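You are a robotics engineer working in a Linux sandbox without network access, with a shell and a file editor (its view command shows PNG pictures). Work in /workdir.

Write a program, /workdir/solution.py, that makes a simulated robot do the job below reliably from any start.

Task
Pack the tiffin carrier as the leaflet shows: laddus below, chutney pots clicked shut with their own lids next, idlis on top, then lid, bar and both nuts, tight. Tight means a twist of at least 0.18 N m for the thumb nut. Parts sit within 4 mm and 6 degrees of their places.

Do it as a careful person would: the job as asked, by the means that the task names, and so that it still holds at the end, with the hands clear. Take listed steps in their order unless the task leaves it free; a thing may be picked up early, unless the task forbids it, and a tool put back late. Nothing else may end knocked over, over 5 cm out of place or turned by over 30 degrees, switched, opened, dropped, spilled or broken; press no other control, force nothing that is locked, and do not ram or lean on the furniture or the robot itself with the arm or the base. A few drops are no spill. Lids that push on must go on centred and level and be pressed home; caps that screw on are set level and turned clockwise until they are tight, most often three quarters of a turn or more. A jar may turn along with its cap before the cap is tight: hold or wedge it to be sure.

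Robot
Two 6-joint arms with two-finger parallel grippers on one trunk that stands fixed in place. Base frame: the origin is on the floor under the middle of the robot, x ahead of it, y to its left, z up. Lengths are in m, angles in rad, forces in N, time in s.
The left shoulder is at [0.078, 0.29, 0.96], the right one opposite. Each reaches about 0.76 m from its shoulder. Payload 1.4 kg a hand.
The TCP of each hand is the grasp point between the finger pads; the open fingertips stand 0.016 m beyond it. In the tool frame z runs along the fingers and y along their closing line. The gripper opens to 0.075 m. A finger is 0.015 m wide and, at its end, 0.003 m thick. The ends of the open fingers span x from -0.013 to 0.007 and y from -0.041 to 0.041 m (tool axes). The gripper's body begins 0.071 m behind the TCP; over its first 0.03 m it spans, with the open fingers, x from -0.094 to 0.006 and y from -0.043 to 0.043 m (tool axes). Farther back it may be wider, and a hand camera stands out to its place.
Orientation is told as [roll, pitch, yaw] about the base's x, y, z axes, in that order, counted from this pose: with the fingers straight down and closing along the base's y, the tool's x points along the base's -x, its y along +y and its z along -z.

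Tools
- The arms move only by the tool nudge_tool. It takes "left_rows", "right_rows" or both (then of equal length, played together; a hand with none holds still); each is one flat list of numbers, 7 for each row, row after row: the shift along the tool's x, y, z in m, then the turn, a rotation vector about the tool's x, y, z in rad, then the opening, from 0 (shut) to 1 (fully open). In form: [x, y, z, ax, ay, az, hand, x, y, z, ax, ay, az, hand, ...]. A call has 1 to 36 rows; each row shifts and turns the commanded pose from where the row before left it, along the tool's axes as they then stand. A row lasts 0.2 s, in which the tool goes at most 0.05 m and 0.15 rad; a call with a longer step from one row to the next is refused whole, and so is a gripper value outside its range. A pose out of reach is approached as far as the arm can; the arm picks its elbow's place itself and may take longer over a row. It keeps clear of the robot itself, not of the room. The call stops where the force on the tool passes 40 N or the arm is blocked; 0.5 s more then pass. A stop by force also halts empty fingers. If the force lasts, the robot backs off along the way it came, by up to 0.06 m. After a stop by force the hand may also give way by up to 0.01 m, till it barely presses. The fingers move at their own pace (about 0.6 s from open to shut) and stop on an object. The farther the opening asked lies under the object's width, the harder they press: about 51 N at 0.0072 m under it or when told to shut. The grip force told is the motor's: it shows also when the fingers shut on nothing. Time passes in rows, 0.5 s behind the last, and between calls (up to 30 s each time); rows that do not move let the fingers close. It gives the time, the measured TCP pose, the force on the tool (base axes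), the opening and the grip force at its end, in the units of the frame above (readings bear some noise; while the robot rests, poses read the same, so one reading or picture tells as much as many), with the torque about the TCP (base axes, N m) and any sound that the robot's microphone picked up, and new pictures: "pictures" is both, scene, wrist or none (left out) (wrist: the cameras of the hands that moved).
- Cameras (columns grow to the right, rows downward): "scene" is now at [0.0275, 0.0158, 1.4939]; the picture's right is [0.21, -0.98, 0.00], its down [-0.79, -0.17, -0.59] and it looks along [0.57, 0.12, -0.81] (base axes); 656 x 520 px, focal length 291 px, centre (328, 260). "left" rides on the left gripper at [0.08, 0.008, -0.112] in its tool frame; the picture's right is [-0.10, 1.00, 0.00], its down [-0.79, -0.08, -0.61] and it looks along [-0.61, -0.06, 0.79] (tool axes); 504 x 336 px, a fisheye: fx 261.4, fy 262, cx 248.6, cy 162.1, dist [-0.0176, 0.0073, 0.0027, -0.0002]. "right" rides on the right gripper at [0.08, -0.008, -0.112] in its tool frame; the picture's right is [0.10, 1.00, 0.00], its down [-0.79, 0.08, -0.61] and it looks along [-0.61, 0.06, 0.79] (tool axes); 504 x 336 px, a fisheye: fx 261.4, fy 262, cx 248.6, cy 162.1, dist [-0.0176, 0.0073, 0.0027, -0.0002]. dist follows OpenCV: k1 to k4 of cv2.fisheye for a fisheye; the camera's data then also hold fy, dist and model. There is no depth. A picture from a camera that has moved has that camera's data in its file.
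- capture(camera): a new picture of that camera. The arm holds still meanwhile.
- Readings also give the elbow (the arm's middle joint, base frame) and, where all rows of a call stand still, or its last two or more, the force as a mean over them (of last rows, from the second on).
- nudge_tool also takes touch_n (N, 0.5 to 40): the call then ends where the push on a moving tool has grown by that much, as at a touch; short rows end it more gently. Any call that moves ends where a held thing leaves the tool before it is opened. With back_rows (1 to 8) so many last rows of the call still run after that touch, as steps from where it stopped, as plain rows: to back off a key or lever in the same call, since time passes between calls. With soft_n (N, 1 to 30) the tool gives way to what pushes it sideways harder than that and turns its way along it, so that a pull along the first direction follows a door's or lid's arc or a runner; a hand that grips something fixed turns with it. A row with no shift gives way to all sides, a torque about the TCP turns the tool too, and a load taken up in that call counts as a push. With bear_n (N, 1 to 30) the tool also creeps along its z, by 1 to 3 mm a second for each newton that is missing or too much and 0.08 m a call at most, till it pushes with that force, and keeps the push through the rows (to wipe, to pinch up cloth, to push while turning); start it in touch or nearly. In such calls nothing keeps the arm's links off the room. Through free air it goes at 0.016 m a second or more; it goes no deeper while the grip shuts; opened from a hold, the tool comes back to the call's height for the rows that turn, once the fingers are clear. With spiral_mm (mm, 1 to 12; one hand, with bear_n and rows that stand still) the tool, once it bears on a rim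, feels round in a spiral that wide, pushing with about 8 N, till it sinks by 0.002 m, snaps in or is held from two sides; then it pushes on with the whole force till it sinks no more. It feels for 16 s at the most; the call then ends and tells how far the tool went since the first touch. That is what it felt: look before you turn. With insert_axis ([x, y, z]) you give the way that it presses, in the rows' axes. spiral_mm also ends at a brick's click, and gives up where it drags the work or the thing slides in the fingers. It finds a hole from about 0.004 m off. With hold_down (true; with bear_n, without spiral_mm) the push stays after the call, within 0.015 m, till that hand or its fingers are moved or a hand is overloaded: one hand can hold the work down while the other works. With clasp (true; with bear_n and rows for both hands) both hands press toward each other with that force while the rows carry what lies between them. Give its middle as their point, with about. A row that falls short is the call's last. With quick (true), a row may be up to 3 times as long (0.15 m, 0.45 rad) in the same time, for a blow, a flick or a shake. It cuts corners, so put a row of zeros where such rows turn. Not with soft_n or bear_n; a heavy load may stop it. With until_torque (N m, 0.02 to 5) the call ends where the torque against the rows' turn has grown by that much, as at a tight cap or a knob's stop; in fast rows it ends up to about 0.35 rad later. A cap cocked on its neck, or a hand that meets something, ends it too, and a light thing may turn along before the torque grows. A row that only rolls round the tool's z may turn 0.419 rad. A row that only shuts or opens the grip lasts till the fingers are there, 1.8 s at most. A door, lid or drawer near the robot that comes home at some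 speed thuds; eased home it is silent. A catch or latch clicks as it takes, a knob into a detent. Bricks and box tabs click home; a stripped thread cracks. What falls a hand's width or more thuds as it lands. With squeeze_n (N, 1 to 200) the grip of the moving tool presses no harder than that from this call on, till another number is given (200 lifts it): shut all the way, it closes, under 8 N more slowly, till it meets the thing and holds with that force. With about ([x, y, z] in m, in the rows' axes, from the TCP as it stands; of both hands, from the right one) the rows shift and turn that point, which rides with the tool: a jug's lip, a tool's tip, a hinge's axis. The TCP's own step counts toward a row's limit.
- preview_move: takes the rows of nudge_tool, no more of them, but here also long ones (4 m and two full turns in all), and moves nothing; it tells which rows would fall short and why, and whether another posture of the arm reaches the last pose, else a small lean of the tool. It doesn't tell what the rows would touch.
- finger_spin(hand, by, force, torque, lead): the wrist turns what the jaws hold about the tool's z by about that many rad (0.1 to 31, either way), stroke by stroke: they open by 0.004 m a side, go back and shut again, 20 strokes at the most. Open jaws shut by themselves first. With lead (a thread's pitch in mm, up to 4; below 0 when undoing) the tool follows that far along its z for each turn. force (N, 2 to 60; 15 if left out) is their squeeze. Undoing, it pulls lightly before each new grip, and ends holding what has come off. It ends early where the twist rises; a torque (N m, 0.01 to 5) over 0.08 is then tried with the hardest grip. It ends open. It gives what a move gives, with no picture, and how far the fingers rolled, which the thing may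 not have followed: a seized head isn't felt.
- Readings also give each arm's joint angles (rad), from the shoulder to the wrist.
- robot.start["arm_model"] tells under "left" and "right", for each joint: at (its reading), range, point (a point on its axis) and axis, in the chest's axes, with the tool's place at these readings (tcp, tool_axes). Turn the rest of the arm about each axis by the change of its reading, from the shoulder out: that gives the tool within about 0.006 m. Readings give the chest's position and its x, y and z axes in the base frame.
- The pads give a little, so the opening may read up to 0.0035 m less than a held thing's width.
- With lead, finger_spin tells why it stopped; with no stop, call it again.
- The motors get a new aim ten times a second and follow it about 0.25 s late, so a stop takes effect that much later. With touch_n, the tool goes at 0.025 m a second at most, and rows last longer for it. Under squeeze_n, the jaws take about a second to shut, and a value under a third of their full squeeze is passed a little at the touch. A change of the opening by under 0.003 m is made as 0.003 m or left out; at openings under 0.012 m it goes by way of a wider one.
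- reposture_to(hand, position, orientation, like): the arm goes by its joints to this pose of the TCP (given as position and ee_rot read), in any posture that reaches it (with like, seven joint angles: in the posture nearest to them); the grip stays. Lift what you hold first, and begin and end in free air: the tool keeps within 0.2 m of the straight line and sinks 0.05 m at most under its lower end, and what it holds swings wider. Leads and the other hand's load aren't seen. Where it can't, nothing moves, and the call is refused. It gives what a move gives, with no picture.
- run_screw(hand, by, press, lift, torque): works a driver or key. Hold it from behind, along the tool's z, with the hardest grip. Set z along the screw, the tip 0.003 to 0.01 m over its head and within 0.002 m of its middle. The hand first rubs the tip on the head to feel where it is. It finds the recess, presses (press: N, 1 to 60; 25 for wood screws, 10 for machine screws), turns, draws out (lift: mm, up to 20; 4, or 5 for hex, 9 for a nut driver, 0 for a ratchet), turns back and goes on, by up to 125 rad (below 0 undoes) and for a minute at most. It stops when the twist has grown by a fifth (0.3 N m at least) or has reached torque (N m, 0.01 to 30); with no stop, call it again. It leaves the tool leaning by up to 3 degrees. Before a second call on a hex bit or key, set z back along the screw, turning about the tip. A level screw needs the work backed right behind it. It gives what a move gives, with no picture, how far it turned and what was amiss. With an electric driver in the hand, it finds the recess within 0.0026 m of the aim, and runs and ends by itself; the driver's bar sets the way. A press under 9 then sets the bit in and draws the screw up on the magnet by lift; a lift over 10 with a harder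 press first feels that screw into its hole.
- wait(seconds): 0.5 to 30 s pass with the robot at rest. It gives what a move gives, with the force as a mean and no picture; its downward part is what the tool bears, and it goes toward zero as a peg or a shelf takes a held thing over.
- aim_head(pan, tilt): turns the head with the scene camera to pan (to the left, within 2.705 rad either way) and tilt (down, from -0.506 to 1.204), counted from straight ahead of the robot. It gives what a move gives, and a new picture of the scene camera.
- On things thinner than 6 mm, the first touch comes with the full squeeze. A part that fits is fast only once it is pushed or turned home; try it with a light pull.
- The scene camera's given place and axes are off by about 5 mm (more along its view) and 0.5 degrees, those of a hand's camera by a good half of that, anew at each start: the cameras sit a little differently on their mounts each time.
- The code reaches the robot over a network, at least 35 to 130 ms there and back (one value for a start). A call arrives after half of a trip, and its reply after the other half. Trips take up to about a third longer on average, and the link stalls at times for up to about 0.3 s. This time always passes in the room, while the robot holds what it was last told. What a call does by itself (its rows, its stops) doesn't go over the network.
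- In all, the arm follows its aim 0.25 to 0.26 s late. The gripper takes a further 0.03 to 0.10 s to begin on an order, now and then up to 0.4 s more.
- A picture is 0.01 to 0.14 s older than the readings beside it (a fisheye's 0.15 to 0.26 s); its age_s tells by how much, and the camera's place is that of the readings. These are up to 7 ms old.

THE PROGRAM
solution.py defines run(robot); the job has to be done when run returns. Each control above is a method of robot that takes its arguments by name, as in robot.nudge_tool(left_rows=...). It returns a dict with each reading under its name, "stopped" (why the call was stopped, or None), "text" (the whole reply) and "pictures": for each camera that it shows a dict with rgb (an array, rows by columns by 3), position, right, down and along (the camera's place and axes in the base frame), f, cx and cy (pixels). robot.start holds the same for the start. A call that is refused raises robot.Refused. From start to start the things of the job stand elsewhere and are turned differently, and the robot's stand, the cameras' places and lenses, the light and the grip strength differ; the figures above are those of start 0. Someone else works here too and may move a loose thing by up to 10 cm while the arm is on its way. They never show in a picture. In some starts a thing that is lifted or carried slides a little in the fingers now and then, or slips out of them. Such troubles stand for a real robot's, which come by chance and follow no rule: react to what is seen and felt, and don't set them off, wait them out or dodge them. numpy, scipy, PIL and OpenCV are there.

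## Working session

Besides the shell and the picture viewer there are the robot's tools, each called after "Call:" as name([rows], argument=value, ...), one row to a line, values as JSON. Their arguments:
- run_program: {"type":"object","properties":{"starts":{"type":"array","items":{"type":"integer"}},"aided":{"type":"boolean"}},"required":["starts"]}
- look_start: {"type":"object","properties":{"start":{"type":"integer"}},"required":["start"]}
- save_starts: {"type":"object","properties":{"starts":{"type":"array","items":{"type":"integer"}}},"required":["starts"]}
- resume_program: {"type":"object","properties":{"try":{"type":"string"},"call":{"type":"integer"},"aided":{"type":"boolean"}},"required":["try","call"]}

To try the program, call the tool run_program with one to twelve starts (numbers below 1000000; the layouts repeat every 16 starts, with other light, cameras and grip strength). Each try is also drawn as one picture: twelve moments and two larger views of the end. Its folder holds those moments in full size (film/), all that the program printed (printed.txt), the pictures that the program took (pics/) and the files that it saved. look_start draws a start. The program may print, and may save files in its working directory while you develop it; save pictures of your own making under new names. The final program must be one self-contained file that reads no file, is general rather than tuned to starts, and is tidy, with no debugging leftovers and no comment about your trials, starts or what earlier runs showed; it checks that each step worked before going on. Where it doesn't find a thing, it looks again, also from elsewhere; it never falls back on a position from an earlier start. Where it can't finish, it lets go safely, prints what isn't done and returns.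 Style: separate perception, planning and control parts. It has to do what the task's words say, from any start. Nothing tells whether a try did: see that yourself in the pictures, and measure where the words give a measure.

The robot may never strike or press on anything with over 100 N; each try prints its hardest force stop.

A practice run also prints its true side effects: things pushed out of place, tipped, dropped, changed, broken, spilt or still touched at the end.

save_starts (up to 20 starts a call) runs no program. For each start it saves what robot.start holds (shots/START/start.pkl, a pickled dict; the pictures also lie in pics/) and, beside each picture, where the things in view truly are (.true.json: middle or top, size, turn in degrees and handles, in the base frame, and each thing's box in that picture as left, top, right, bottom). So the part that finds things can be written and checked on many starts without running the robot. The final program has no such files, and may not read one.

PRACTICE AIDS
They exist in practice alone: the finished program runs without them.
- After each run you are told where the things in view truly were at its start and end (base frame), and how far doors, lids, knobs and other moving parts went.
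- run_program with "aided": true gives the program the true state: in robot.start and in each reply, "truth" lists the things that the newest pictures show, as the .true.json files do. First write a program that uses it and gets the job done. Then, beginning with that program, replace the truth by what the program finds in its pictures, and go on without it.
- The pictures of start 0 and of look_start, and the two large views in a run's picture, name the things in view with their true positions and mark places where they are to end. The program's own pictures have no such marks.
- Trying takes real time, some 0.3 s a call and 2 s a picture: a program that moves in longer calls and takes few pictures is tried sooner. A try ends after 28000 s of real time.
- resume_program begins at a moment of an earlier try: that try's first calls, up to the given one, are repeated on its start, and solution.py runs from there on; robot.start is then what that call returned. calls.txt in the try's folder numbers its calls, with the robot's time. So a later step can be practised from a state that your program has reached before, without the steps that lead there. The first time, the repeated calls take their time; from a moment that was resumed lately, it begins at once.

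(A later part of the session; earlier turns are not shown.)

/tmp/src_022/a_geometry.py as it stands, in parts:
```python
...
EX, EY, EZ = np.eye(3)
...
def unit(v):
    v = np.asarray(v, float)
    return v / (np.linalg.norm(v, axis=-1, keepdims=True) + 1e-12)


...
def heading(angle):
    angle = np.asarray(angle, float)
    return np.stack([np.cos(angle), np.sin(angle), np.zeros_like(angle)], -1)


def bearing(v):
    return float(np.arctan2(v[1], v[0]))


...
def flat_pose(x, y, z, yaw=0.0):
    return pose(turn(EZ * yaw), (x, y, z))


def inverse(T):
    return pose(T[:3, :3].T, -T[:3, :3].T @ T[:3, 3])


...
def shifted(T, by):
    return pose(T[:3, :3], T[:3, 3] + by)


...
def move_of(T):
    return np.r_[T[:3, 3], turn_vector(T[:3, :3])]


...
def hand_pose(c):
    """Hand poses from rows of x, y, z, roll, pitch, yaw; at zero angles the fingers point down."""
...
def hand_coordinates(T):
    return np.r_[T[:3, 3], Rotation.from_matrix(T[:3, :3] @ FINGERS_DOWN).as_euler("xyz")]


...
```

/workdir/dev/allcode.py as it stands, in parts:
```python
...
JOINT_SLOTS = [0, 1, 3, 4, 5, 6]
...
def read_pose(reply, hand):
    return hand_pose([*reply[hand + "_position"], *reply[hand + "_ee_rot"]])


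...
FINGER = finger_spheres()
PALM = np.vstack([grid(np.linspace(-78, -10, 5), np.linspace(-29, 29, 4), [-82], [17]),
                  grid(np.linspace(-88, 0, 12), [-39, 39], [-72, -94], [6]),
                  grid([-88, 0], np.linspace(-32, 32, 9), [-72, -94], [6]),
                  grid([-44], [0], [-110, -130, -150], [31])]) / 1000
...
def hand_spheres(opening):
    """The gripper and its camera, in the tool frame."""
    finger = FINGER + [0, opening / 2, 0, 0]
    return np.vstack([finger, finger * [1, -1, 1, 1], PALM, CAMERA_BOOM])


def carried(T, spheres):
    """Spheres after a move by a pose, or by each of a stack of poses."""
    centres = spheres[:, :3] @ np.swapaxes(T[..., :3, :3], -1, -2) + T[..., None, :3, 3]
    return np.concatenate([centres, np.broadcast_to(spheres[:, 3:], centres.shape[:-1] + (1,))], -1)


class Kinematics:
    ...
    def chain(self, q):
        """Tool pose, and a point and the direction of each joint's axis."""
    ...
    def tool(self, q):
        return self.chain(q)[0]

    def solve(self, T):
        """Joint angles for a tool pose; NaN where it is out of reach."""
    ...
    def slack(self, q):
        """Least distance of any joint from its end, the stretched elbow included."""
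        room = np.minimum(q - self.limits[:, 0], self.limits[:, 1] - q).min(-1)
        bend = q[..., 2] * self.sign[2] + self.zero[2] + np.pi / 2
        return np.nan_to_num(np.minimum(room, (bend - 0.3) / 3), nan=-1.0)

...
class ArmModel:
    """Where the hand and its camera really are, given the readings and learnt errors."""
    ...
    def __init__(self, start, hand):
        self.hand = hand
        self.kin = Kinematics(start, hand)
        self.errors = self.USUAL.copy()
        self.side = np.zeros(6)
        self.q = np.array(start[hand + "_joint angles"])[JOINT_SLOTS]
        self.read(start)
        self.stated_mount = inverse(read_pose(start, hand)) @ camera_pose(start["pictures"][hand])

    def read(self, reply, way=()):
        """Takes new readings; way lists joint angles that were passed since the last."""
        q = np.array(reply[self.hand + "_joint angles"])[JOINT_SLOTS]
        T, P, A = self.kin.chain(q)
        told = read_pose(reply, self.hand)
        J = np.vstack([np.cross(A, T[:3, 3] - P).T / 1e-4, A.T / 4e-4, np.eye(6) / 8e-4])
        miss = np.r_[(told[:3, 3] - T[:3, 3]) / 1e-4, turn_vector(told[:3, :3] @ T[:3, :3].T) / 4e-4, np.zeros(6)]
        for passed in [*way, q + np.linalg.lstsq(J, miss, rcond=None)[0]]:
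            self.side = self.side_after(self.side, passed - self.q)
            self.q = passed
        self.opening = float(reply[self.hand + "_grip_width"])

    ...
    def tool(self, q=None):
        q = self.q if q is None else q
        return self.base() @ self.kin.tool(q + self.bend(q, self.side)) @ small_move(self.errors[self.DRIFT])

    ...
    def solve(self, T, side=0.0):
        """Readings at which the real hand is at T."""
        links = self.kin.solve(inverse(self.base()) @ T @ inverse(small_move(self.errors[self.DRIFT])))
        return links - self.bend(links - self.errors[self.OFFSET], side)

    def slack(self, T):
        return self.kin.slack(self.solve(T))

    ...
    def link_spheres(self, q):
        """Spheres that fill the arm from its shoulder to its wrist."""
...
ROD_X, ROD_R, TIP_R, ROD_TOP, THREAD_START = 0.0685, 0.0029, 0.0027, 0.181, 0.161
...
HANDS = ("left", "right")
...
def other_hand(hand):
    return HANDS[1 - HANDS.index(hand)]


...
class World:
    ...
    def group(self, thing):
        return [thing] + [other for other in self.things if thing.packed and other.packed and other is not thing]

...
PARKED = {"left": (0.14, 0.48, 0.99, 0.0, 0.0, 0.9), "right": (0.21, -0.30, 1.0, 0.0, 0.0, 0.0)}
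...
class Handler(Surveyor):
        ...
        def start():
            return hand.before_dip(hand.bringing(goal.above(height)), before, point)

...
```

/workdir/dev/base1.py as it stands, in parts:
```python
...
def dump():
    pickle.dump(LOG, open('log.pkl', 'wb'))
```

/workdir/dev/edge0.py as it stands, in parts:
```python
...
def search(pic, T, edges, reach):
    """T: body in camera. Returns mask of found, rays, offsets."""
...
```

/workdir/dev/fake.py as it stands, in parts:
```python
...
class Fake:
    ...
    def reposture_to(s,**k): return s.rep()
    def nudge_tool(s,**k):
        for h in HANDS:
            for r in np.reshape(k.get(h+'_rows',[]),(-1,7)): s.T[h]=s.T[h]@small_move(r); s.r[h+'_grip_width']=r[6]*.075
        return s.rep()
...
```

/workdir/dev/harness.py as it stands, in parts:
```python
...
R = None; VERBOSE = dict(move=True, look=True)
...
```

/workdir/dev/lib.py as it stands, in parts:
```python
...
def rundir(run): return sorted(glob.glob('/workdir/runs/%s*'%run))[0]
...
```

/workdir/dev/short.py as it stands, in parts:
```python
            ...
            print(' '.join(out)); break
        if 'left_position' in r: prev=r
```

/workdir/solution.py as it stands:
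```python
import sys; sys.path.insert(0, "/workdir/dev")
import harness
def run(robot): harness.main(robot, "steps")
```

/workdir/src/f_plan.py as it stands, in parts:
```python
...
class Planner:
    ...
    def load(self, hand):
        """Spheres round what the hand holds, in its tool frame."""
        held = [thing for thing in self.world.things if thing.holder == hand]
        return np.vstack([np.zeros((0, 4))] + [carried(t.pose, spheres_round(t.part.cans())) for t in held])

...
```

```bash
cd /workdir; for s in 2 3 5 7; do echo == $s; grep -E "\] twist [0-9]|STEP 2[678]|TRUE" runs/022_start$s/log.txt | tail -90 | cut -c1-45 | awk '/twist/{printf "%.2f ",$3-$4; l=$4; next}{print l, $0}' | tail -7; done; sed -n '/^class Nut/,/^class Tray/p' src/c_parts.py; sed -n 1,30p src/c_parts.py
```

```text
== 2
 [755] STEP 26 tightening a nut
 [759]   spin -0.95 of -0.95 err [1.4 0.4 3. ]
0.12 0.14 0.14 0.18 0.13 0.15 0.10 0.15 0.11 0.15 0.13 0.12 0.17 0.14 0.13 0.09 0.14 0.15 0.18 0.13 0.18 0.16 0.18 0.14 0.16 0.17 0.15 0.16 0.15 0.18 0.18 0.14 0.16 0.19 0.16 0.18 0.15 0.16 0.18 0.16 0.17 0.23 0.13 0.18 0.20 0.15 0.14 0.14 0.18 0.19 0.18 0.23 0.37 0.17 [852] TRUE frame [407.  25.] -109.0| tin(0,0,
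0.17 [852] STEP 27 tightening a nut
0.20 0.25 0.21 0.23 0.23 0.21 0.26 0.25 0.25 0.25 0.23 0.25 0.26 0.27 0.26 0.27 0.24 0.24 0.32 0.18 [886] TRUE frame [406.  25.] -109.0| tin(-0,1
0.18 [886] STEP 28 tightening a nut
0.17 0.35 0.16 [904] TRUE frame [406.  25.] -109.0| tin(-0,1
== 3
 [777] TRUE frame [371. -53.] 132.0| tin(-1,-1
 [777] STEP 26 tightening a nut
0.20 0.20 0.21 0.23 0.20 0.30 0.10 [798] TRUE frame [371. -52.] 132.0| tin(-1,-1
0.10 [798] STEP 27 tightening a nut
0.17 0.42 0.12 [816] TRUE frame [371. -52.] 133.0| tin(-1,-1
0.12 [816] STEP 28 tightening a nut
0.18 0.18 0.19 0.18 0.24 0.23 0.23 0.29 0.22 0.13 0.13 0.13 0.10 0.11 0.14 0.14 0.14 0.14 0.14 0.13 0.16 0.14 0.16 0.15 0.13 0.14 0.17 0.17 0.14 0.16 0.15 0.12 0.14 0.17 0.18 0.15 0.24 0.26 0.23 0.21 0.25 0.22 0.26 0.27 0.24 0.21 0.24 0.31 0.14 [879] TRUE frame [352. -84.] 94.0| tin(-1,-1,
== 5
 [855] TRUE frame [366. -60.] 125.0| tin(-1,-1
 [855] STEP 26 tightening a nut
0.10 0.18 0.15 0.16 0.14 0.16 0.16 0.19 0.14 0.18 0.16 0.17 0.18 0.12 0.19 0.19 0.18 0.20 0.17 0.16 0.19 0.21 0.23 0.22 0.20 0.16 0.21 0.23 0.22 0.25 0.22 0.22 0.25 0.27 0.27 0.26 0.27 0.26 0.29 0.32 0.19 [909] TRUE frame [366. -59.] 124.0| tin(-1,-1
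0.19 [909] STEP 27 tightening a nut
0.22 0.33 0.15 [928] TRUE frame [366. -59.] 124.0| tin(-1,-1
0.15 [928] STEP 28 tightening a nut
0.19 0.35 0.13 [946] TRUE frame [366. -59.] 124.0| tin(-1,-1
== 7
 [1284] STEP 26 tightening a nut
 [1288]   spin -0.84 of -0.84 err [ 0.6  3.5 -
0.10 0.10 0.15 0.11 0.09 0.10 0.16 0.14 0.12 0.09 0.15 0.14 0.14 0.17 0.16 0.15 0.21 0.16 0.15 0.17 0.15 0.18 0.21 0.19 0.16 0.20 0.21 0.22 0.18 0.17 0.22 0.19 0.21 0.21 0.24 0.21 0.23 0.24 0.26 0.27 0.26 0.27 0.21 0.24 0.24 0.25 0.23 0.28 0.28 0.30 0.31 0.14 [1352] TRUE frame [368.  28.] -41.0| tin(1,-1
0.14 [1352] STEP 27 tightening a nut
0.19 0.38 0.16 [1371] TRUE frame [368.  27.] -40.0| tin(0,0,
0.16 [1371] STEP 28 tightening a nut
0.18 0.29 0.32 0.14 [1390] TRUE frame [368.  27.] -40.0| tin(0,0,
class Nut(Part):
    name, radius, height, face, colour = "nut", NUT_R, NUT_H, NUT_H / 2, "black"
    width, release, hole, catch, sight = 2 * NUT_R, 0.012, 0.0, 0.001, 0.015

    def holds(self):
        return pinches(grid([0], [0], [0.011], [0], [-0.4, -0.5, -0.6, -0.7], [0]), 0.003, 0.006)

    @staticmethod
    def turning_holds():
        """At these leans the wrist stays about over the nut while the hand turns round it."""
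        return pinches(grid([0], [0], [0.011], [0], [-0.25, -0.35, -0.15, -0.5, -0.6, -0.7, -0.8], [0]), 0.003, 0.006)

    def outline(self, eye):
        a, across = bearing(eye), np.linspace(-0.9, 0.9, 18) * NUT_R
        depths = [np.sqrt(np.maximum(r ** 2 - across ** 2, 0)) for r in (NUT_R, COLLAR_R)]
        collar = (depths[1] > 0.003) & (depths[0] - depths[1] < COLLAR_H * np.hypot(*eye[:2]) / eye[2])
        r, z = np.where(collar, [[COLLAR_R], [0.0]], [[NUT_R], [COLLAR_H]])[..., None]
        out = heading(a + np.arcsin(across / r[:, 0]))
        return [ring(EZ * NUT_H, NUT_R, "steel", 18, (a + 1.9, a + 2 * np.pi - 1.9)), ring(EZ * NUT_H, BORE_R, "dark", 10),
                (r * out + z * EZ, np.cross(EZ, out), out, "dark")]

    def cans(self):
        return [(0, 0, 0, COLLAR_R, 0, COLLAR_H), (0, 0, 0, NUT_R, COLLAR_H, NUT_H)]


# =====================================================================================
# The parts. Each has its origin in the middle of its underside and its x along the
# line of the rods. An outline is a list of edges: points, directions along the edge,
# outward directions, and the shade in which the part stands out from what lies behind.
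# Its bulk is a list of upright cans: x, y, inner radius, outer radius, bottom, top.
# =====================================================================================

TABLE_Z = 0.74
TRAY_HALF_X, TRAY_HALF_Y, TRAY_RIM, TRAY_FLOOR = 0.160, 0.155, 0.0146, 0.004
ROD_X, ROD_R, TIP_R, ROD_TOP, THREAD_START = 0.0685, 0.0029, 0.0027, 0.181, 0.161
PLATE_R, PLATE_H, LUG_X, LUG_Y = 0.0603, 0.0088, 0.079, 0.012
TIN_R, TIN_H, TIN_WALL, TIN_FLOOR, TIN_FOOT, DIVIDER_H = 0.0586, 0.0477, 0.002, 0.006, 0.003, 0.017
EAR_R, HOLE_R, EAR_H, TIN_EAR_Z, LID_EAR_Z = 0.0088, 0.0035, 0.003, 0.044, 0.0063
LID_R, LID_EDGE, KNOB_R, KNOB_TOP = 0.0587, 0.0041, 0.0169, 0.0185
LADDU_R, LADDU_CUP = 0.0168, 0.002
IDLI_R, IDLI_H = 0.0192, 0.023
POT_R, POT_FOOT, POT_H, SEAT_X, SEAT_R, SEAT_H = 0.0214, 0.0209, 0.0267, 0.027, 0.024, 0.009
CAP_R, CAP_H, CAP_SKIRT = 0.0247, 0.0096, 0.004
BAR_X, BAR_Y, BAR_TOP, BAR_HOLE_R = 0.0788, 0.0104, 0.0145, 0.0036
HANDLE_X, HANDLE_R, HANDLE_Z, STAY_X = 0.021, 0.007, 0.048, 0.024
NUT_R, NUT_H, BORE_R, COLLAR_R, COLLAR_H = 0.01265, 0.018, 0.0032, 0.009, 0.0049
NUT_SLIDE, NUT_TRAVEL, PITCH = 0.008, 0.006, 0.001     # a nut slides onto its rod, then is screwed down
TIN_STEP, FOOD_RING = 0.045, 0.0323
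TILTS = np.arange(0.0, 0.95, 0.1)       # how far the fingers may lean away from the arm


def ring(centre, radius, shade, count, arc=(0.0, 2 * np.pi), out=1):
    a = arc[0] + (arc[1] - arc[0]) * (np.arange(count) + 0.5) / count
    return centre + radius * heading(a), heading(a + np.pi / 2), out * heading(a), shade
```

```bash
cd /workdir; cat src/h_job.py; sed -n '/^def hand_pose/,/^def gap/p' src/a_geometry.py; grep -n -A12 "^def pinches" src/c_parts.py; cat dev/strokes.py; cat build.sh
```

```text
# =====================================================================================
# The job.
# =====================================================================================

PARKED = {"left": (0.14, 0.48, 0.99, 0.0, 0.0, 0.9), "right": (0.21, -0.30, 1.0, 0.0, 0.0, 0.0)}
PARTS = {"left": [(Tin(), 3), (Lid(), 1)],
         "right": [(Laddu(), 4), (Idli(), 4), (Cap("red"), 1), (Cap("green"), 1), (Pot("red"), 1), (Pot("green"), 1),
                   (Bar(), 1), (Nut(), 2)]}


class Surveyor:
    def __init__(self, robot):
        self.robot = robot
        self.world = World(robot.start)
        self.planner = Planner(self.world)
        self.hands = {name: Hand(robot, self.world, self.planner, name) for name in HANDS}
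        self.trays, self.frame, self.seat_votes = {}, None, {}

    # ---- looking round ----

    def park(self, hand):
        hand.go(hand_pose(PARKED[hand.name]))

    def overview(self, pan=0.1, tilt=0.98):
        reply = self.robot.aim_head(pan=pan, tilt=tilt)
        self.hands["left"].take_readings(reply)
        picture = self.world.develop("scene", reply["pictures"]["scene"])
        self.world.observe(picture, 3)
        return picture

    def find_layout(self):
        world = self.world
        for hand in self.hands.values():
            self.park(hand)
        for pan, tilt in ((0.1, 0.98), (0.35, 0.9), (-0.2, 0.9), (0.1, 1.15)):
            picture = self.overview(pan, tilt)
            for T in world.find_trays(picture):
                if all(gap(T, tray.pose)[0] > 0.2 for tray in world.all(Tray)):
                    world.track(picture, world.add(Tray(), T, on_level(0.01, 0.04)), 3)
            if len(world.all(Tray)) == 2:
                self.trays = dict(zip(HANDS, sorted(world.all(Tray), key=lambda tray: -tray.pose[1, 3])))
                middle = np.mean([tray.pose[:3, 3] for tray in self.trays.values()], 0)
                for T in world.find(picture, Frame(), middle, 0.24, TABLE_Z):
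                    if world.ground(T[:3, 3]) == TABLE_Z:
                        self.frame = world.add(Frame(), T, on_level(0.005, 0.1))
                        self.frame.packed = True
                        world.track(picture, self.frame)
                        self.planner.unknown_top = TABLE_Z + TRAY_FLOOR + HANDLE_Z + HANDLE_R
                        return
        raise Setback("the trays and the frame were not found")

    def stock(self, side):
        return [thing for thing in self.world.things if any(thing.part is part for part, _ in PARTS[side])]

    def missing(self, side, credit=0):
        counts = [(part, count - sum(t.part is part and t.credit >= credit for t in self.world.things))
                  for part, count in PARTS[side]]
        return [(part, count) for part, count in counts if count > 0]

    def take_stock(self, picture, side):
        world = self.world
        for thing in self.stock(side):
            if thing.credit <= 0 or thing.sight == "missed" and thing.credit < 3:
                world.remove(thing)
        for part, count in self.missing(side):
            for T in world.find(picture, part, self.trays[side].pose[:3, 3], 0.2):
                if count > 0 and world.is_vacant(part, T):
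                    world.track(picture, world.add(part, T, first_spread(part)))
                    count -= 1
        for tin in world.all(Tin):
            if tin.sight == "seen":
                self.seat_votes[tin] = self.seat_votes.get(tin, 0.0) + world.seat_evidence(picture, tin)

    def tour(self, hand, point, distances, count, tries=2):
        """Yields pictures of a point from several sides."""
        for view in self.planner.viewpoints(hand.name, point, distances, count, hand.opening):
            if hand.arm.slack(view) > 0.03:
                try:
                    hand.go(view)
                except Setback:
                    continue
                yield hand.look(tries)

    def calibrate(self, side):
        """Fixes an arm's errors by the edges of its tray, till several views in a row agree."""
        hand, tray = self.hands[side], self.trays[side]
        before = self.world.state()
        for _ in range(3):
            agreed = 0
            for count in (1, 4):
                for _ in self.tour(hand, tray.pose[:3, 3] - 0.08 * EX, (0.29, 0.38), count, 3):
                    agreed += 1 if tray.sight == "seen" and tray.share > 0.65 else -1
            if agreed >= 3:
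                return
            self.world.restore(before)
        raise Setback(f"the {side} hand's camera does not show its tray where it should")

    def survey(self, side):
        """Looks at a tray from many sides: this finds its parts and calibrates the arm further."""
        hand, tray = self.hands[side], self.trays[side]
        self.calibrate(side)
        for offset, count in ((0.01, 4), (0.08, 2), (-0.03, 3), (0.1, 3), (0.03, 4)):
            for picture in self.tour(hand, tray.pose[:3, 3] + offset * EX, (0.22, 0.33), count):
                self.take_stock(picture, side)
            if not self.missing(side, credit=2):
                break
        if self.missing(side, credit=1):
            raise Setback("not found: " + ", ".join(part.name for part, _ in self.missing(side, credit=1)))
        list(self.tour(hand, self.frame.pose[:3, 3] + 0.04 * EZ, (0.26, 0.38), 2, 3))
        self.park(hand)
def hand_pose(c):
    """Hand poses from rows of x, y, z, roll, pitch, yaw; at zero angles the fingers point down."""
    c = np.asarray(c, float)
    T = np.zeros(c.shape[:-1] + (4, 4))
    T[..., :3, :3] = about(2, c[..., 5]) @ about(1, c[..., 4]) @ about(0, c[..., 3]) @ FINGERS_DOWN
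    T[..., :3, 3] = c[..., :3]
    T[..., 3, 3] = 1
    return T


def hand_coordinates(T):
    return np.r_[T[:3, 3], Rotation.from_matrix(T[:3, :3] @ FINGERS_DOWN).as_euler("xyz")]


def grid(*axes):
    """All combinations of the given values, one in each row."""
    return np.stack(np.meshgrid(*axes, indexing="ij"), -1).reshape(-1, len(axes)).astype(float)


73:def pinches(c, inset, lowest=0.002):
74-    """Hand poses (rows of coordinates) with the pads on a point, this far from the fingers' ends."""
75-    T = hand_pose(c) @ pose(p=[0.4 * inset - 0.0005, 0, inset - FINGERTIP[0, 2]])
76-    T[:, 2, 3] += np.maximum(lowest - carried(T, np.c_[FINGERTIP, [0, 0]])[..., 2].min(1), 0)
77-    return T
78-
79-
80-def upright_pinches(z, inset, lowest=0.002, rolls=(0.0,)):
81-    return pinches(grid([0], [0], [z], rolls, -TILTS, [0]), inset, lowest)
82-
83-
84-class Part:
85-    name = ""
exec(open('/workdir/dev/synth.py').read().split("if __name__")[0])
def stacked(s, dx=0, back=-0.018):
    j=synth(s, back); w=j.world
    first=min(t.pose[0,3] for t in j.trays.values())-TRAY_HALF_X
    j.table_edge=lambda y: first-.035+dx
    F=j.work_spot(); j.frame.pose=F; sp=np.zeros(6)
    for t,z in zip(w.all(Tin)+w.all(Lid)+w.all(Bar),(9,54,99,144,150.5)): w.put(t,F@pose(p=EZ*z/1e3),sp,j.frame)
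    for t in w.all((Laddu,Idli,Pot,Cap)): w.remove(t)
    return j
def one(s):
    j=stacked(s); w,P=j.world,j.planner; F=j.frame.pose; out='%2d %s r %.3f '%(s,(F[:2,3]*1e3).round(),np.linalg.norm(F[:2,3]-w.arms['right'].kin.shoulder[:2]))
    for side in (1,-1):
        rod=Goal(j.frame,pose(p=[side*ROD_X,0,ROD_TOP-NUT_SLIDE]),NUT_SLIDE+.017); things=[n for n in w.all(Nut) if not n.packed]
        e,nut,hold=P.best_hold('right',things,[rod]); nut.holder='right'; nut.pose=inverse(hold); g=P.best_goal('right',nut,[rod]); T=g.pose@hold
        o=unit(rod.pose[:3,3]*[1,1,0]-F[:3,3]*[1,1,0])@-unit(T[:3,0]*[1,1,0])
        out+='| e %.1f tilt %.1f out %.2f sl %.2f %.2f '%(e*1e3,hand_coordinates(T)[4],o,w.arms['right'].slack(T),w.arms['right'].slack(g.above(g.lift)@hold))
        w.put(nut,rod.pose,np.zeros(6),j.frame)
        for h in HANDS: out+=h[0]+str([int(f.sum()*.5) for _,f in P.holds_round(h,nut,NUT_OPENING)]).replace(' ','')
    return out
if __name__=='__main__':
    for l in multiprocessing.Pool(2).imap(one,range(16)): print(l)
#!/bin/sh
# dev build: ./build.sh dev NAME  (NAME = function in dev/trial.py) ; final: ./build.sh
cd /workdir
cat src/[a-z]_*.py > dev/allcode.py
if [ "$1" = dev ]; then
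printf 'import sys; sys.path.insert(0, "/workdir/dev")\nimport harness\ndef run(robot): harness.main(robot, "%s")\n' "$2" > solution.py
else cp dev/allcode.py solution.py; fi
python3 -m pyflakes dev/allcode.py 2>/dev/null || python3 -m py_compile dev/allcode.py
```

```bash
cd /workdir; cat >> dev/trial.py <<'E'
def collide(job, tag):
    rb = harness.R._r; rng = np.random.default_rng(int(rb.start['left_position'][0] * 1e4)); out = []
    def goto(h, c):
        return rb.reposture_to(hand=h, position=[float(v) for v in c[:3]], orientation=[float(v) for v in c[3:]])
    def hold(h, p, tilts):
        k = job.world.arms[h].kin
        for _ in range(200):
            T = flat_pose(*p, bearing(p - k.shoulder) + rng.uniform(-1.7, 1.7)) @ hand_pose([0, 0, 0, 0, -rng.uniform(*tilts), 0])
            if k.slack(k.solve(T)) > 0.12: return T
    for h in HANDS: goto(h, np.array(PARKED[h]) + [0, 0, .02, 0, 0, 0])
    for i in range(24):
        A = HANDS[i % 2]; B = other_hand(A); kA, kB = (job.world.arms[h].kin for h in (A, B))
        spot = np.array([rng.uniform(.31, .41), rng.uniform(-.06, .12), .975]); d = heading(bearing(spot - job.world.arms['right'].kin.shoulder) + np.pi / 2) * ROD_X * (1 if A == 'left' else -1)
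        TA = hold(A, spot + d, (.15, .8))
        if TA is None: continue
        try:
            goto(B, np.array(PARKED[B]) + [0, 0, .02, 0, 0, 0]); c = hand_coordinates(TA); goto(A, c + [0, 0, .02, 0, 0, 0])
            rb.nudge_tool(left_rows=[0] * 6 + [.4], right_rows=[0] * 6 + [.5]); r = rb.nudge_tool(left_rows=[0] * 6 + [.4], right_rows=[0] * 6 + [.5])
            r = goto(B, hand_coordinates(read_pose(r, B)))
        except rb.Refused as e: print(e); continue
        T0 = read_pose(r, B)
        for _ in range(25):
            TB = hold(B, spot - d, (.15, .8))
            if TB is None: continue
            v = unit(unit(d) + .5 * rng.normal(size=3) * [1, 1, .5] - .3 * EZ)
            Ts = [T0] + [shifted(TB, v * s) for s in np.r_[-.11, np.linspace(-.1, .1, 34)]]
            rows = [float(x) for a, b in zip(Ts, Ts[1:]) for x in (*move_of(inverse(a) @ b), .5)]
            try: p = rb.preview_move(**{B + '_rows': rows}); out.append((A, r[A + '_joint angles'], r[A + '_grip_width'], read_pose(r, A), Ts, p['text'], {k: v for k, v in p.items() if k not in ('text', 'truth')}))
            except rb.Refused as e: print(e)
        pickle.dump(out, open('collide.pkl', 'wb'))
    for o in out[:3]: print(o[5][:600], list(o[6]))
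E
./build.sh dev collide; sed -n '/^def small_move/,/^def adjoint/p' src/a_geometry.py
```

```text
def small_move(x):
    """Pose of a small move, given as shift and rotation vector."""
    return pose(turn(x[3:6]), x[:3])


def move_of(T):
    return np.r_[T[:3, 3], turn_vector(T[:3, :3])]


def adjoint(T):
```

Call:
run_program(starts=[0,1], aided=true)

```text
start 0: the program ran to its end; ended at 188 s after 722 calls; force stops 0; side effects: none; picture: runs/025_start0/film.png
truly, at the start (base frame, m): tiffin frame middle [0.545, 0.167, 0.831], turned -90.0 degrees; divided tin middle [0.475, 0.415, 0.768], turned -49.0 degrees; pot tin middle [0.625, 0.561, 0.768], turned -39.0 degrees; divided tin middle [0.627, 0.417, 0.768], turned -47.0 degrees; tiffin lid middle [0.473, 0.559, 0.753], turned -41.0 degrees; laddu middle [0.437, -0.033, 0.763], turned -95.0 degrees; idli middle [0.51, -0.04, 0.755], turned -95.0 degrees; laddu middle [0.431, -0.105, 0.763], turned -95.0 degrees; idli middle [0.503, -0.111, 0.755], turned -95.0 degrees; laddu middle [0.424, -0.176, 0.763], turned -95.0 degrees; idli middle [0.497, -0.183, 0.755], turned -95.0 degrees; laddu middle [0.418, -0.248, 0.763], turned -95.0 degrees; idli middle [0.49, -0.255, 0.755], turned -95.0 degrees; chutney pot middle [0.583, -0.046, 0.757], turned -95.0 degrees; chutney pot middle [0.563, -0.261, 0.757], turned -95.0 degrees; carrying bar middle [0.65, -0.11, 0.772], turned -95.0 degrees
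truly, at the end (base frame, m): tiffin frame middle [0.545, 0.167, 0.831], turned -90.0 degrees; divided tin middle [0.475, 0.415, 0.768], turned -49.0 degrees; pot tin middle [0.625, 0.561, 0.768], turned -39.0 degrees; divided tin middle [0.627, 0.417, 0.768], turned -47.0 degrees; tiffin lid middle [0.473, 0.559, 0.753], turned -41.0 degrees; laddu middle [0.437, -0.033, 0.763], turned -95.0 degrees; idli middle [0.51, -0.04, 0.755], turned -95.0 degrees; laddu middle [0.431, -0.105, 0.763], turned -95.0 degrees; idli middle [0.503, -0.111, 0.755], turned -95.0 degrees; laddu middle [0.424, -0.176, 0.763], turned -95.0 degrees; idli middle [0.497, -0.183, 0.755], turned -95.0 degrees; laddu middle [0.418, -0.248, 0.763], turned -95.0 degrees; idli middle [0.49, -0.255, 0.755], turned -95.0 degrees; chutney pot middle [0.583, -0.046, 0.757], turned -95.0 degrees; chutney pot middle [0.563, -0.261, 0.757], turned -95.0 degrees; carrying bar middle [0.65, -0.11, 0.772], turned -95.0 degrees
right hand would fall short: row 1, 2, 3, 4, 5, 6, 7, 8, 9 (row 1: joint 4 at its end (1 is at the shoulder); short by 0.097 m and 0.105 rad; another posture of the arm reaches the last pose) ['stopped', 'right hand would fall short', 'pictures']
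every row is in reach ['stopped', 'every row is in reach', 'pictures']
right hand would fall short: row 34, 35 (row 34: the arm would meet the other arm; short by 0.005 m and 0.0 rad; no clear posture reaches the last pose from here; it does with the tool turned by [0.087, 0.209, 0.14] rad about the base axes) ['stopped', 'right hand would fall short', 'pictures']
calls 0 clock 0.0 real 316 cpu 5

start 1: the program ran to its end; ended at 178 s after 722 calls; force stops 0; side effects: none; picture: runs/025_start1/film.png
truly, at the start (base frame, m): tiffin frame middle [0.384, 0.082, 0.831], turned -9.0 degrees; divided tin middle [0.347, 0.379, 0.768], turned -43.0 degrees; pot tin middle [0.481, 0.54, 0.768], turned -33.0 degrees; divided tin middle [0.498, 0.397, 0.768], turned -41.0 degrees; tiffin lid middle [0.33, 0.522, 0.753], turned -35.0 degrees; laddu middle [0.273, -0.068, 0.763], turned -89.0 degrees; idli middle [0.346, -0.067, 0.755], turned -89.0 degrees; laddu middle [0.275, -0.14, 0.763], turned -89.0 degrees; idli middle [0.348, -0.139, 0.755], turned -89.0 degrees; laddu middle [0.276, -0.212, 0.763], turned -89.0 degrees; idli middle [0.349, -0.211, 0.755], turned -89.0 degrees; laddu middle [0.277, -0.284, 0.763], turned -89.0 degrees; idli middle [0.35, -0.283, 0.755], turned -89.0 degrees; chutney pot middle [0.419, -0.065, 0.757], turned -89.0 degrees; chutney pot middle [0.423, -0.281, 0.757], turned -89.0 degrees; carrying bar middle [0.493, -0.122, 0.772], turned -89.0 degrees
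truly, at the end (base frame, m): tiffin frame middle [0.384, 0.082, 0.831], turned -9.0 degrees; divided tin middle [0.347, 0.379, 0.768], turned -43.0 degrees; pot tin middle [0.481, 0.54, 0.768], turned -33.0 degrees; divided tin middle [0.498, 0.397, 0.768], turned -41.0 degrees; tiffin lid middle [0.33, 0.522, 0.753], turned -35.0 degrees; laddu middle [0.273, -0.068, 0.763], turned -89.0 degrees; idli middle [0.346, -0.067, 0.755], turned -89.0 degrees; laddu middle [0.275, -0.14, 0.763], turned -89.0 degrees; idli middle [0.348, -0.139, 0.755], turned -89.0 degrees; laddu middle [0.276, -0.212, 0.763], turned -89.0 degrees; idli middle [0.349, -0.211, 0.755], turned -89.0 degrees; laddu middle [0.277, -0.284, 0.763], turned -89.0 degrees; idli middle [0.35, -0.283, 0.755], turned -89.0 degrees; chutney pot middle [0.419, -0.065, 0.757], turned -89.0 degrees; chutney pot middle [0.423, -0.281, 0.757], turned -89.0 degrees; carrying bar middle [0.493, -0.122, 0.772], turned -89.0 degrees
every row is in reach ['stopped', 'every row is in reach', 'pictures']
right hand would fall short: row 1, 29, 30, 31, 32, 33, 34, 35 (row 1: joint 4 at its end (1 is at the shoulder); short by 0.012 m and 0.017 rad; no clear posture reaches the last pose from here; it does with the tool turned by [0.227, 0.105, 0.07] rad about the base axes) ['stopped', 'right hand would fall short', 'pictures']
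right hand would fall short: row 28, 29, 30, 31, 32, 33, 34, 35 (row 28: the arm would meet the other arm; short by 0.008 m and 0.0 rad; no clear posture reaches the last pose from here; it does with the tool turned by [0.436, 0.262, 0.105] rad about the base axes) ['stopped', 'right hand would fall short', 'pictures']
calls 0 clock 0.0 real 325 cpu 4
```

```bash
cd /workdir; export OMP_NUM_THREADS=1 OPENBLAS_NUM_THREADS=1; cat > dev/coll.py <<'E'
from lib import *
import re
def data():
    S=[]
    for s in (0,1):
        d=rundir('025_start%d'%s); st=pickle.load(open(d+'/start.pkl','rb')); arms={h:ArmModel(st,h) for h in HANDS}
        for A,qa,wa,TA,Ts,text,_ in pickle.load(open(d+'/collide.pkl','rb')):
            B=other_hand(A); qa=np.array(qa)[JOINT_SLOTS]; qb=arms[B].kin.solve(np.array(Ts[1:])); ok=arms[B].kin.slack(qb)>0.03
            m=re.search(r'short: row ([\d, ]+) \(row \d+: (.*?);',text); bad=np.zeros(35,bool)
            if m: bad[[int(x)-1 for x in m.group(1).split(',')]]=True
            first=np.flatnonzero(bad&ok)
            first=[i for i in first if i>1 and not bad[i-1]]
            if first: S.append((arms,A,qa,wa,qb[first[0]-1],0)); S.append((arms,A,qa,wa,qb[first[0]],1))
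            elif not bad[-1] and ok[-1]: S.append((arms,A,qa,wa,qb[-1],0))
    return S
def sph(arm,q,w): return np.vstack([carried(arm.kin.tool(q),hand_spheres(w)),arm.link_spheres(q)])
names=['fing']*2*len(FINGER)+['palm']*(len(PALM)-3)+['motor']*3+['boom']*7+['cam']+['upper']*6+['fore']*6+['j4','j5','j5m']
if __name__=='__main__':
    S=data(); print(len(S)); from collections import defaultdict; R=defaultdict(list)
    for arms,A,qa,wa,qb,hit in S:
        a=sph(arms[A],qa,wa); b=sph(arms[other_hand(A)],qb,.0375); D=np.linalg.norm(a[:,None,:3]-b[:,:3],axis=-1)-a[:,3:]-b[:,3]; i,j=np.unravel_index(D.argmin(),D.shape)
        R[tuple(sorted((names[i],names[j]))),hit].append(D.min()*1e3)
    for k in sorted(R): print(k,len(R[k]),np.percentile(R[k],[0,10,50,90,100]).round())
E
python3 dev/coll.py
```

```text
2102
(('boom', 'cam'), 0) 2 [-14. -14. -13. -12. -12.]
(('boom', 'cam'), 1) 2 [-19. -19. -18. -18. -18.]
(('boom', 'fing'), 0) 16 [-19. -17. -11.   8.  14.]
(('boom', 'fing'), 1) 13 [-17. -12.  -7.   4.   8.]
(('boom', 'j5m'), 0) 1 [19. 19. 19. 19. 19.]
(('boom', 'j5m'), 1) 1 [18. 18. 18. 18. 18.]
(('boom', 'motor'), 0) 1 [-33. -33. -33. -33. -33.]
(('boom', 'palm'), 0) 2 [ 7.  8. 13. 18. 19.]
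(('boom', 'palm'), 1) 5 [-7. -6.  3. 16. 18.]
(('cam', 'fing'), 0) 77 [-29. -26.  -6.  24.  90.]
(('cam', 'fing'), 1) 61 [-28. -26. -13.  13.  28.]
(('cam', 'j5m'), 0) 3 [ 9. 10. 11. 39. 45.]
(('cam', 'j5m'), 1) 1 [9. 9. 9. 9. 9.]
(('cam', 'motor'), 0) 37 [-46. -41. -31. -16.  -7.]
(('cam', 'motor'), 1) 36 [-45. -42. -32. -17.  -9.]
(('cam', 'palm'), 0) 48 [-29. -28.  -7.  20.  31.]
(('cam', 'palm'), 1) 52 [-30. -28. -15.  13.  29.]
(('fing', 'fing'), 0) 11 [-17. -15. -10.  72. 106.]
(('fing', 'fing'), 1) 1 [-2. -2. -2. -2. -2.]
(('fing', 'j5'), 0) 1 [8. 8. 8. 8. 8.]
(('fing', 'j5m'), 0) 5 [13. 18. 45. 59. 68.]
(('fing', 'motor'), 0) 2 [-27. -23. -10.   3.   7.]
(('fing', 'motor'), 1) 2 [-32. -31. -28. -24. -23.]
(('fing', 'palm'), 0) 395 [-25. -21.  -7.  21. 110.]
(('fing', 'palm'), 1) 258 [-25. -21.  -9.  12.  31.]
(('fore', 'j4'), 0) 1 [-14. -14. -14. -14. -14.]
(('fore', 'j4'), 1) 1 [-16. -16. -16. -16. -16.]
(('fore', 'j5m'), 0) 12 [24. 27. 33. 36. 39.]
(('fore', 'j5m'), 1) 8 [21. 22. 27. 32. 33.]
(('j4', 'j5m'), 0) 21 [28. 31. 33. 36. 37.]
(('j4', 'j5m'), 1) 25 [24. 27. 30. 33. 34.]
(('j4', 'palm'), 0) 2 [29. 30. 33. 36. 37.]
(('j5', 'j5m'), 0) 43 [11. 13. 21. 35. 38.]
(('j5', 'j5m'), 1) 41 [ 7.  8. 17. 30. 34.]
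(('j5', 'palm'), 0) 50 [-8. -5.  4. 35. 87.]
(('j5', 'palm'), 1) 53 [-12.  -9.   2.  25.  30.]
(('j5m', 'j5m'), 0) 54 [12. 18. 27. 35. 42.]
(('j5m', 'j5m'), 1) 62 [ 7. 13. 21. 29. 35.]
(('j5m', 'palm'), 0) 80 [-12.  -3.   7.  18.  34.]
(('j5m', 'palm'), 1) 85 [-22.  -9.   2.  13.  32.]
(('motor', 'palm'), 0) 2 [-25. -23. -16.  -9.  -7.]
(('motor', 'palm'), 1) 1 [-12. -12. -12. -12. -12.]
(('palm', 'palm'), 0) 290 [-33. -21.   2.  28.  99.]
(('palm', 'palm'), 1) 238 [-31. -22.  -4.  18.  33.]
```

```bash
cd /workdir; export OMP_NUM_THREADS=1 OPENBLAS_NUM_THREADS=1; cat > dev/coll2.py <<'E'
from coll import *
from scipy.optimize import least_squares
S=data()
pairs=[(S[i],S[i+1]) for i in range(len(S)-1) if S[i+1][5]==1]
def frames(arm,q):
    T,P,A=arm.kin.chain(q); return T,P
TA=[];PA=[];TB=[];PB=[]
for a,b in pairs:
    arms,A=a[:2]; T,P=frames(arms[A],a[2]); TA.append(T);PA.append(P); T,P=frames(arms[other_hand(A)],(a[4]+b[4])/2); TB.append(T);PB.append(P)
TA,PA,TB,PB=map(np.array,(TA,PA,TB,PB)); print(len(TA), S[0][0]['left'].kin.wrist, S[0][0]['left'].kin.links)
def model(x,T,P,K):
    out=[]
    for k in range(K): c=x[4*k:4*k+4]; out.append(np.c_[T[:,:3,:3]@c[:3]+T[:,:3,3],np.full(len(T),c[3])])
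    r=x[4*K:]
    out.append(np.c_[P[:,4],np.full(len(T),r[0])]); out.append(np.c_[P[:,3],np.full(len(T),r[1])])
    for t in (.15,.3,.5): out.append(np.c_[P[:,3]+t*(P[:,2]-P[:,3]),np.full(len(T),r[2])])
    return np.stack(out,1)
def gaps(x,K):
    a,b=model(x,TA,PA,K),model(x,TB,PB,K); D=np.linalg.norm(a[:,:,None,:3]-b[:,None,:,:3],axis=-1)-a[:,:,None,3]-b[:,None,:,3]; return D.reshape(len(a),-1)
rng=np.random.default_rng(0)
for K in (2,3,4,5,6):
    best=None
    for tr in range(6):
        x0=np.r_[np.c_[rng.normal(-.03,.015,K),np.zeros(K),np.linspace(-.14,-.0,K),np.full(K,.045)].ravel(),.05,.05,.04]
        r=least_squares(lambda x:gaps(x,K).min(1)*1e3,x0,loss='soft_l1',f_scale=3,x_scale=.01,max_nfev=60)
        if best is None or r.cost<best.cost: best=r
    g=gaps(best.x,K); n=K+5; use=np.bincount(np.r_[g.argmin(1)//n,g.argmin(1)%n],minlength=n)
    print(K,np.percentile(g.min(1)*1e3,[0,2,10,50,90,98,100]).round(1),use); print((best.x[:4*K].reshape(-1,4)*1e3).round(),(best.x[4*K:]*1e3).round())
E
cd dev; python3 coll2.py
```

```text
946 [-0.04  0.   -0.17] [np.float64(0.02000024999843753), np.float64(0.26395312083777295), np.float64(0.2523156951122938), np.float64(0.07398405002368465)]
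2 [-58.2 -22.3  -9.8  -0.1  11.   18.3  30.4] [ 213  282 1217    0  162   15    3]
[[ -32.  -33. -130.   43.]
 [ -62.   46.  -17.   23.]] [67. 12. 83.]
3 [-60.8 -20.6  -9.9   0.    9.6  16.6  30.6] [468 248 187 802   0 169  15   3]
[[ -68.   19. -138.   36.]
 [ -31.  -31. -126.   47.]
 [ -61.   44.   -8.   21.]] [ 65. -32.  84.]
4 [-61.  -19.2  -9.7  -0.1   9.4  16.4  30.7] [228 441  38 181 815   0 172  14   3]
[[ -31.  -23. -132.   52.]
 [ -67.   19. -136.   37.]
 [ -39.  -59.  -84.    8.]
 [ -53.   36.  -15.   20.]] [65. 10. 84.]
5 [-60.9 -19.3  -8.3   0.    9.1  15.6  34.5] [  3 122 207 190 187 995   0 168  17   3]
[[-107. -211.  -49.  -15.]
 [ -83.    4.  -88.   10.]
 [-106.   65. -128.  -15.]
 [ -34.  -48. -125.   32.]
 [ -60.   46.  -27.   17.]] [65. 30. 84.]
6 [-60.8 -19.1  -8.4   0.    9.3  15.7  32.9] [  0  14 221 226 148 148 948   0 171  14   2]
[[ -12.  -52. -205.  -89.]
 [ 129.    5. -188.  -20.]
 [-105.   65. -128.  -15.]
 [ -31.  -40. -128.   40.]
 [ -73.    8.  -79.   16.]
 [ -51.   65.  -11.   19.]] [64. 43. 84.]
```

```bash
cd /workdir; python3 - <<'E'
s=open('dev/trial.py').read()
s=s.replace("            r = goto(B, hand_coordinates(read_pose(r, B)))\n","")
s=s.replace("T0 = read_pose(r, B)\n","T0 = hand_pose(np.array(PARKED[B]) + [0, 0, .02, 0, 0, 0])\n")
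s=s.replace("read_pose(r, A), Ts,","hand_pose(c + [0, 0, .02, 0, 0, 0]), Ts,").replace("    for o in out[:3]: print(o[5][:600], list(o[6]))\n","")
open('dev/trial.py','w').write(s)
E
python3 - <<'E'
import pickle,numpy as np
st=pickle.load(open('/workdir/runs/025_start0/start.pkl','rb')); m=st['arm_model']['left']
for k in m: print(k,np.round(m[k],3).tolist())
E
```

```text
at [0.496, 0.202, 0.0, 1.411, 1.514, 1.553, 0.483]
range [[-2.583, 3.019], [-1.536, 2.059], [0.0, 0.0], [0.035, 3.054], [-1.536, 1.536], [0.035, 3.107], [-2.059, 2.059]]
point [[0.06, 0.3, -0.041], [0.078, 0.29, 0.0], [0.078, 0.29, 0.0], [0.124, 0.265, 0.259], [0.342, 0.148, 0.308], [0.377, 0.128, 0.235], [0.343, 0.146, 0.199]]
axis [[0.0, 0.0, -1.0], [0.476, 0.88, 0.0], [0.0, 0.0, 0.0], [0.476, 0.88, 0.0], [0.476, 0.88, 0.0], [0.88, -0.476, 0.015], [-0.004, 0.023, 1.0]]Traceback (most recent call last):
  File "<stdin>", line 3, in <module>
    return _wrapfunc(a, 'round', decimals=decimals, out=out)
    return _wrapit(obj, method, *args, **kwds)
    result = getattr(arr, method)(*args, **kwds)
numpy._core._exceptions._UFuncOutputCastingError: Cannot cast ufunc 'multiply' output from dtype('float64') to dtype('bool') with casting rule 'same_kind'
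```

Call:
run_program(starts=[0,1], aided=true)

```text
start 0: the program ran to its end; ended at 168 s after 698 calls; force stops 0; side effects: none; picture: runs/026_start0/film.png
truly, at the start (base frame, m): tiffin frame middle [0.545, 0.167, 0.831], turned -90.0 degrees; divided tin middle [0.475, 0.415, 0.768], turned -49.0 degrees; pot tin middle [0.625, 0.561, 0.768], turned -39.0 degrees; divided tin middle [0.627, 0.417, 0.768], turned -47.0 degrees; tiffin lid middle [0.473, 0.559, 0.753], turned -41.0 degrees; laddu middle [0.437, -0.033, 0.763], turned -95.0 degrees; idli middle [0.51, -0.04, 0.755], turned -95.0 degrees; laddu middle [0.431, -0.105, 0.763], turned -95.0 degrees; idli middle [0.503, -0.111, 0.755], turned -95.0 degrees; laddu middle [0.424, -0.176, 0.763], turned -95.0 degrees; idli middle [0.497, -0.183, 0.755], turned -95.0 degrees; laddu middle [0.418, -0.248, 0.763], turned -95.0 degrees; idli middle [0.49, -0.255, 0.755], turned -95.0 degrees; chutney pot middle [0.583, -0.046, 0.757], turned -95.0 degrees; chutney pot middle [0.563, -0.261, 0.757], turned -95.0 degrees; carrying bar middle [0.65, -0.11, 0.772], turned -95.0 degrees
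truly, at the end (base frame, m): tiffin frame middle [0.545, 0.167, 0.831], turned -90.0 degrees; divided tin middle [0.475, 0.415, 0.768], turned -49.0 degrees; pot tin middle [0.625, 0.561, 0.768], turned -39.0 degrees; divided tin middle [0.627, 0.417, 0.768], turned -47.0 degrees; tiffin lid middle [0.473, 0.559, 0.753], turned -41.0 degrees; laddu middle [0.437, -0.033, 0.763], turned -95.0 degrees; idli middle [0.51, -0.04, 0.755], turned -95.0 degrees; laddu middle [0.431, -0.105, 0.763], turned -95.0 degrees; idli middle [0.503, -0.111, 0.755], turned -95.0 degrees; laddu middle [0.424, -0.176, 0.763], turned -95.0 degrees; idli middle [0.497, -0.183, 0.755], turned -95.0 degrees; laddu middle [0.418, -0.248, 0.763], turned -95.0 degrees; idli middle [0.49, -0.255, 0.755], turned -95.0 degrees; chutney pot middle [0.583, -0.046, 0.757], turned -95.0 degrees; chutney pot middle [0.563, -0.261, 0.757], turned -95.0 degrees; carrying bar middle [0.65, -0.11, 0.772], turned -95.0 degrees
calls 0 clock 0.0 real 290 cpu 3

start 1: the program ran to its end; ended at 157 s after 698 calls; force stops 0; side effects: none; picture: runs/026_start1/film.png
truly, at the start (base frame, m): tiffin frame middle [0.384, 0.082, 0.831], turned -9.0 degrees; divided tin middle [0.347, 0.379, 0.768], turned -43.0 degrees; pot tin middle [0.481, 0.54, 0.768], turned -33.0 degrees; divided tin middle [0.498, 0.397, 0.768], turned -41.0 degrees; tiffin lid middle [0.33, 0.522, 0.753], turned -35.0 degrees; laddu middle [0.273, -0.068, 0.763], turned -89.0 degrees; idli middle [0.346, -0.067, 0.755], turned -89.0 degrees; laddu middle [0.275, -0.14, 0.763], turned -89.0 degrees; idli middle [0.348, -0.139, 0.755], turned -89.0 degrees; laddu middle [0.276, -0.212, 0.763],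 turned -89.0 degrees; idli middle [0.349, -0.211, 0.755], turned -89.0 degrees; laddu middle [0.277, -0.284, 0.763], turned -89.0 degrees; idli middle [0.35, -0.283, 0.755], turned -89.0 degrees; chutney pot middle [0.419, -0.065, 0.757], turned -89.0 degrees; chutney pot middle [0.423, -0.281, 0.757], turned -89.0 degrees; carrying bar middle [0.493, -0.122, 0.772], turned -89.0 degrees
truly, at the end (base frame, m): tiffin frame middle [0.384, 0.082, 0.831], turned -9.0 degrees; divided tin middle [0.347, 0.379, 0.768], turned -43.0 degrees; pot tin middle [0.481, 0.54, 0.768], turned -33.0 degrees; divided tin middle [0.498, 0.397, 0.768], turned -41.0 degrees; tiffin lid middle [0.33, 0.522, 0.753], turned -35.0 degrees; laddu middle [0.273, -0.068, 0.763], turned -89.0 degrees; idli middle [0.346, -0.067, 0.755], turned -89.0 degrees; laddu middle [0.275, -0.14, 0.763], turned -89.0 degrees; idli middle [0.348, -0.139, 0.755], turned -89.0 degrees; laddu middle [0.276, -0.212, 0.763], turned -89.0 degrees; idli middle [0.349, -0.211, 0.755], turned -89.0 degrees; laddu middle [0.277, -0.284, 0.763], turned -89.0 degrees; idli middle [0.35, -0.283, 0.755], turned -89.0 degrees; chutney pot middle [0.419, -0.065, 0.757], turned -89.0 degrees; chutney pot middle [0.423, -0.281, 0.757], turned -89.0 degrees; carrying bar middle [0.493, -0.122, 0.772], turned -89.0 degrees
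calls 0 clock 0.0 real 289 cpu 3
```

```bash
cd /workdir/dev; export OMP_NUM_THREADS=1 OPENBLAS_NUM_THREADS=1; sed -i "s/025_start/026_start/" coll.py; python3 coll.py | awk '$4=="1)" && $5>8'; python3 coll2.py
```

```text
947 [-0.04  0.   -0.17] [np.float64(0.02000024999843753), np.float64(0.26395312083777295), np.float64(0.2523156951122938), np.float64(0.07398405002368465)]
2 [-63.2 -23.2 -10.1  -0.   11.   19.1  29.9] [ 207  300 1202    0  167   15    3]
[[ -36.  -39. -126.   39.]
 [ -62.   47.  -19.   23.]] [66. 16. 83.]
3 [-65.9 -21.3 -10.   -0.   10.4  18.   32.5] [ 299  114  213 1054    0  196   15    3]
[[ -82.   33. -128.   17.]
 [ -31.  -66. -103.   17.]
 [ -64.   49.  -15.   22.]] [65. 28. 85.]
4 [-65.5 -20.5  -9.7   0.2   9.7  17.4  31.1] [116 305 242 110 921   0 183  14   3]
[[ -29.  -71.  -97.   16.]
 [ -72.   19. -133.   31.]
 [ -59.   35.  -11.   22.]
 [ -13.   91.  -29.   13.]] [65. -1. 85.]
5 [-64.6 -19.7  -8.8  -0.    9.2  15.3  33.6] [ 92  39 217 210 195 957   0 166  15   3]
[[ -84.    8.  -86.    8.]
 [ -72.  -23.  -66.   -3.]
 [-104.   65. -129.  -14.]
 [ -33.  -39. -127.   40.]
 [ -59.   48.  -23.   18.]] [65. 43. 84.]
6 [-64.2 -19.2  -9.3   0.    8.9  15.6  29. ] [154 129 207 176  30 191 816   0 174  14   3]
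[[ -73.   10. -130.   31.]
 [ -27.  -49. -123.   33.]
 [-107.   72. -127.  -20.]
 [ -49.  -14. -144.   50.]
 [ -58.  -36.  -55.   -4.]
 [ -61.   48.  -15.   21.]] [   64. -1549.    84.]
```

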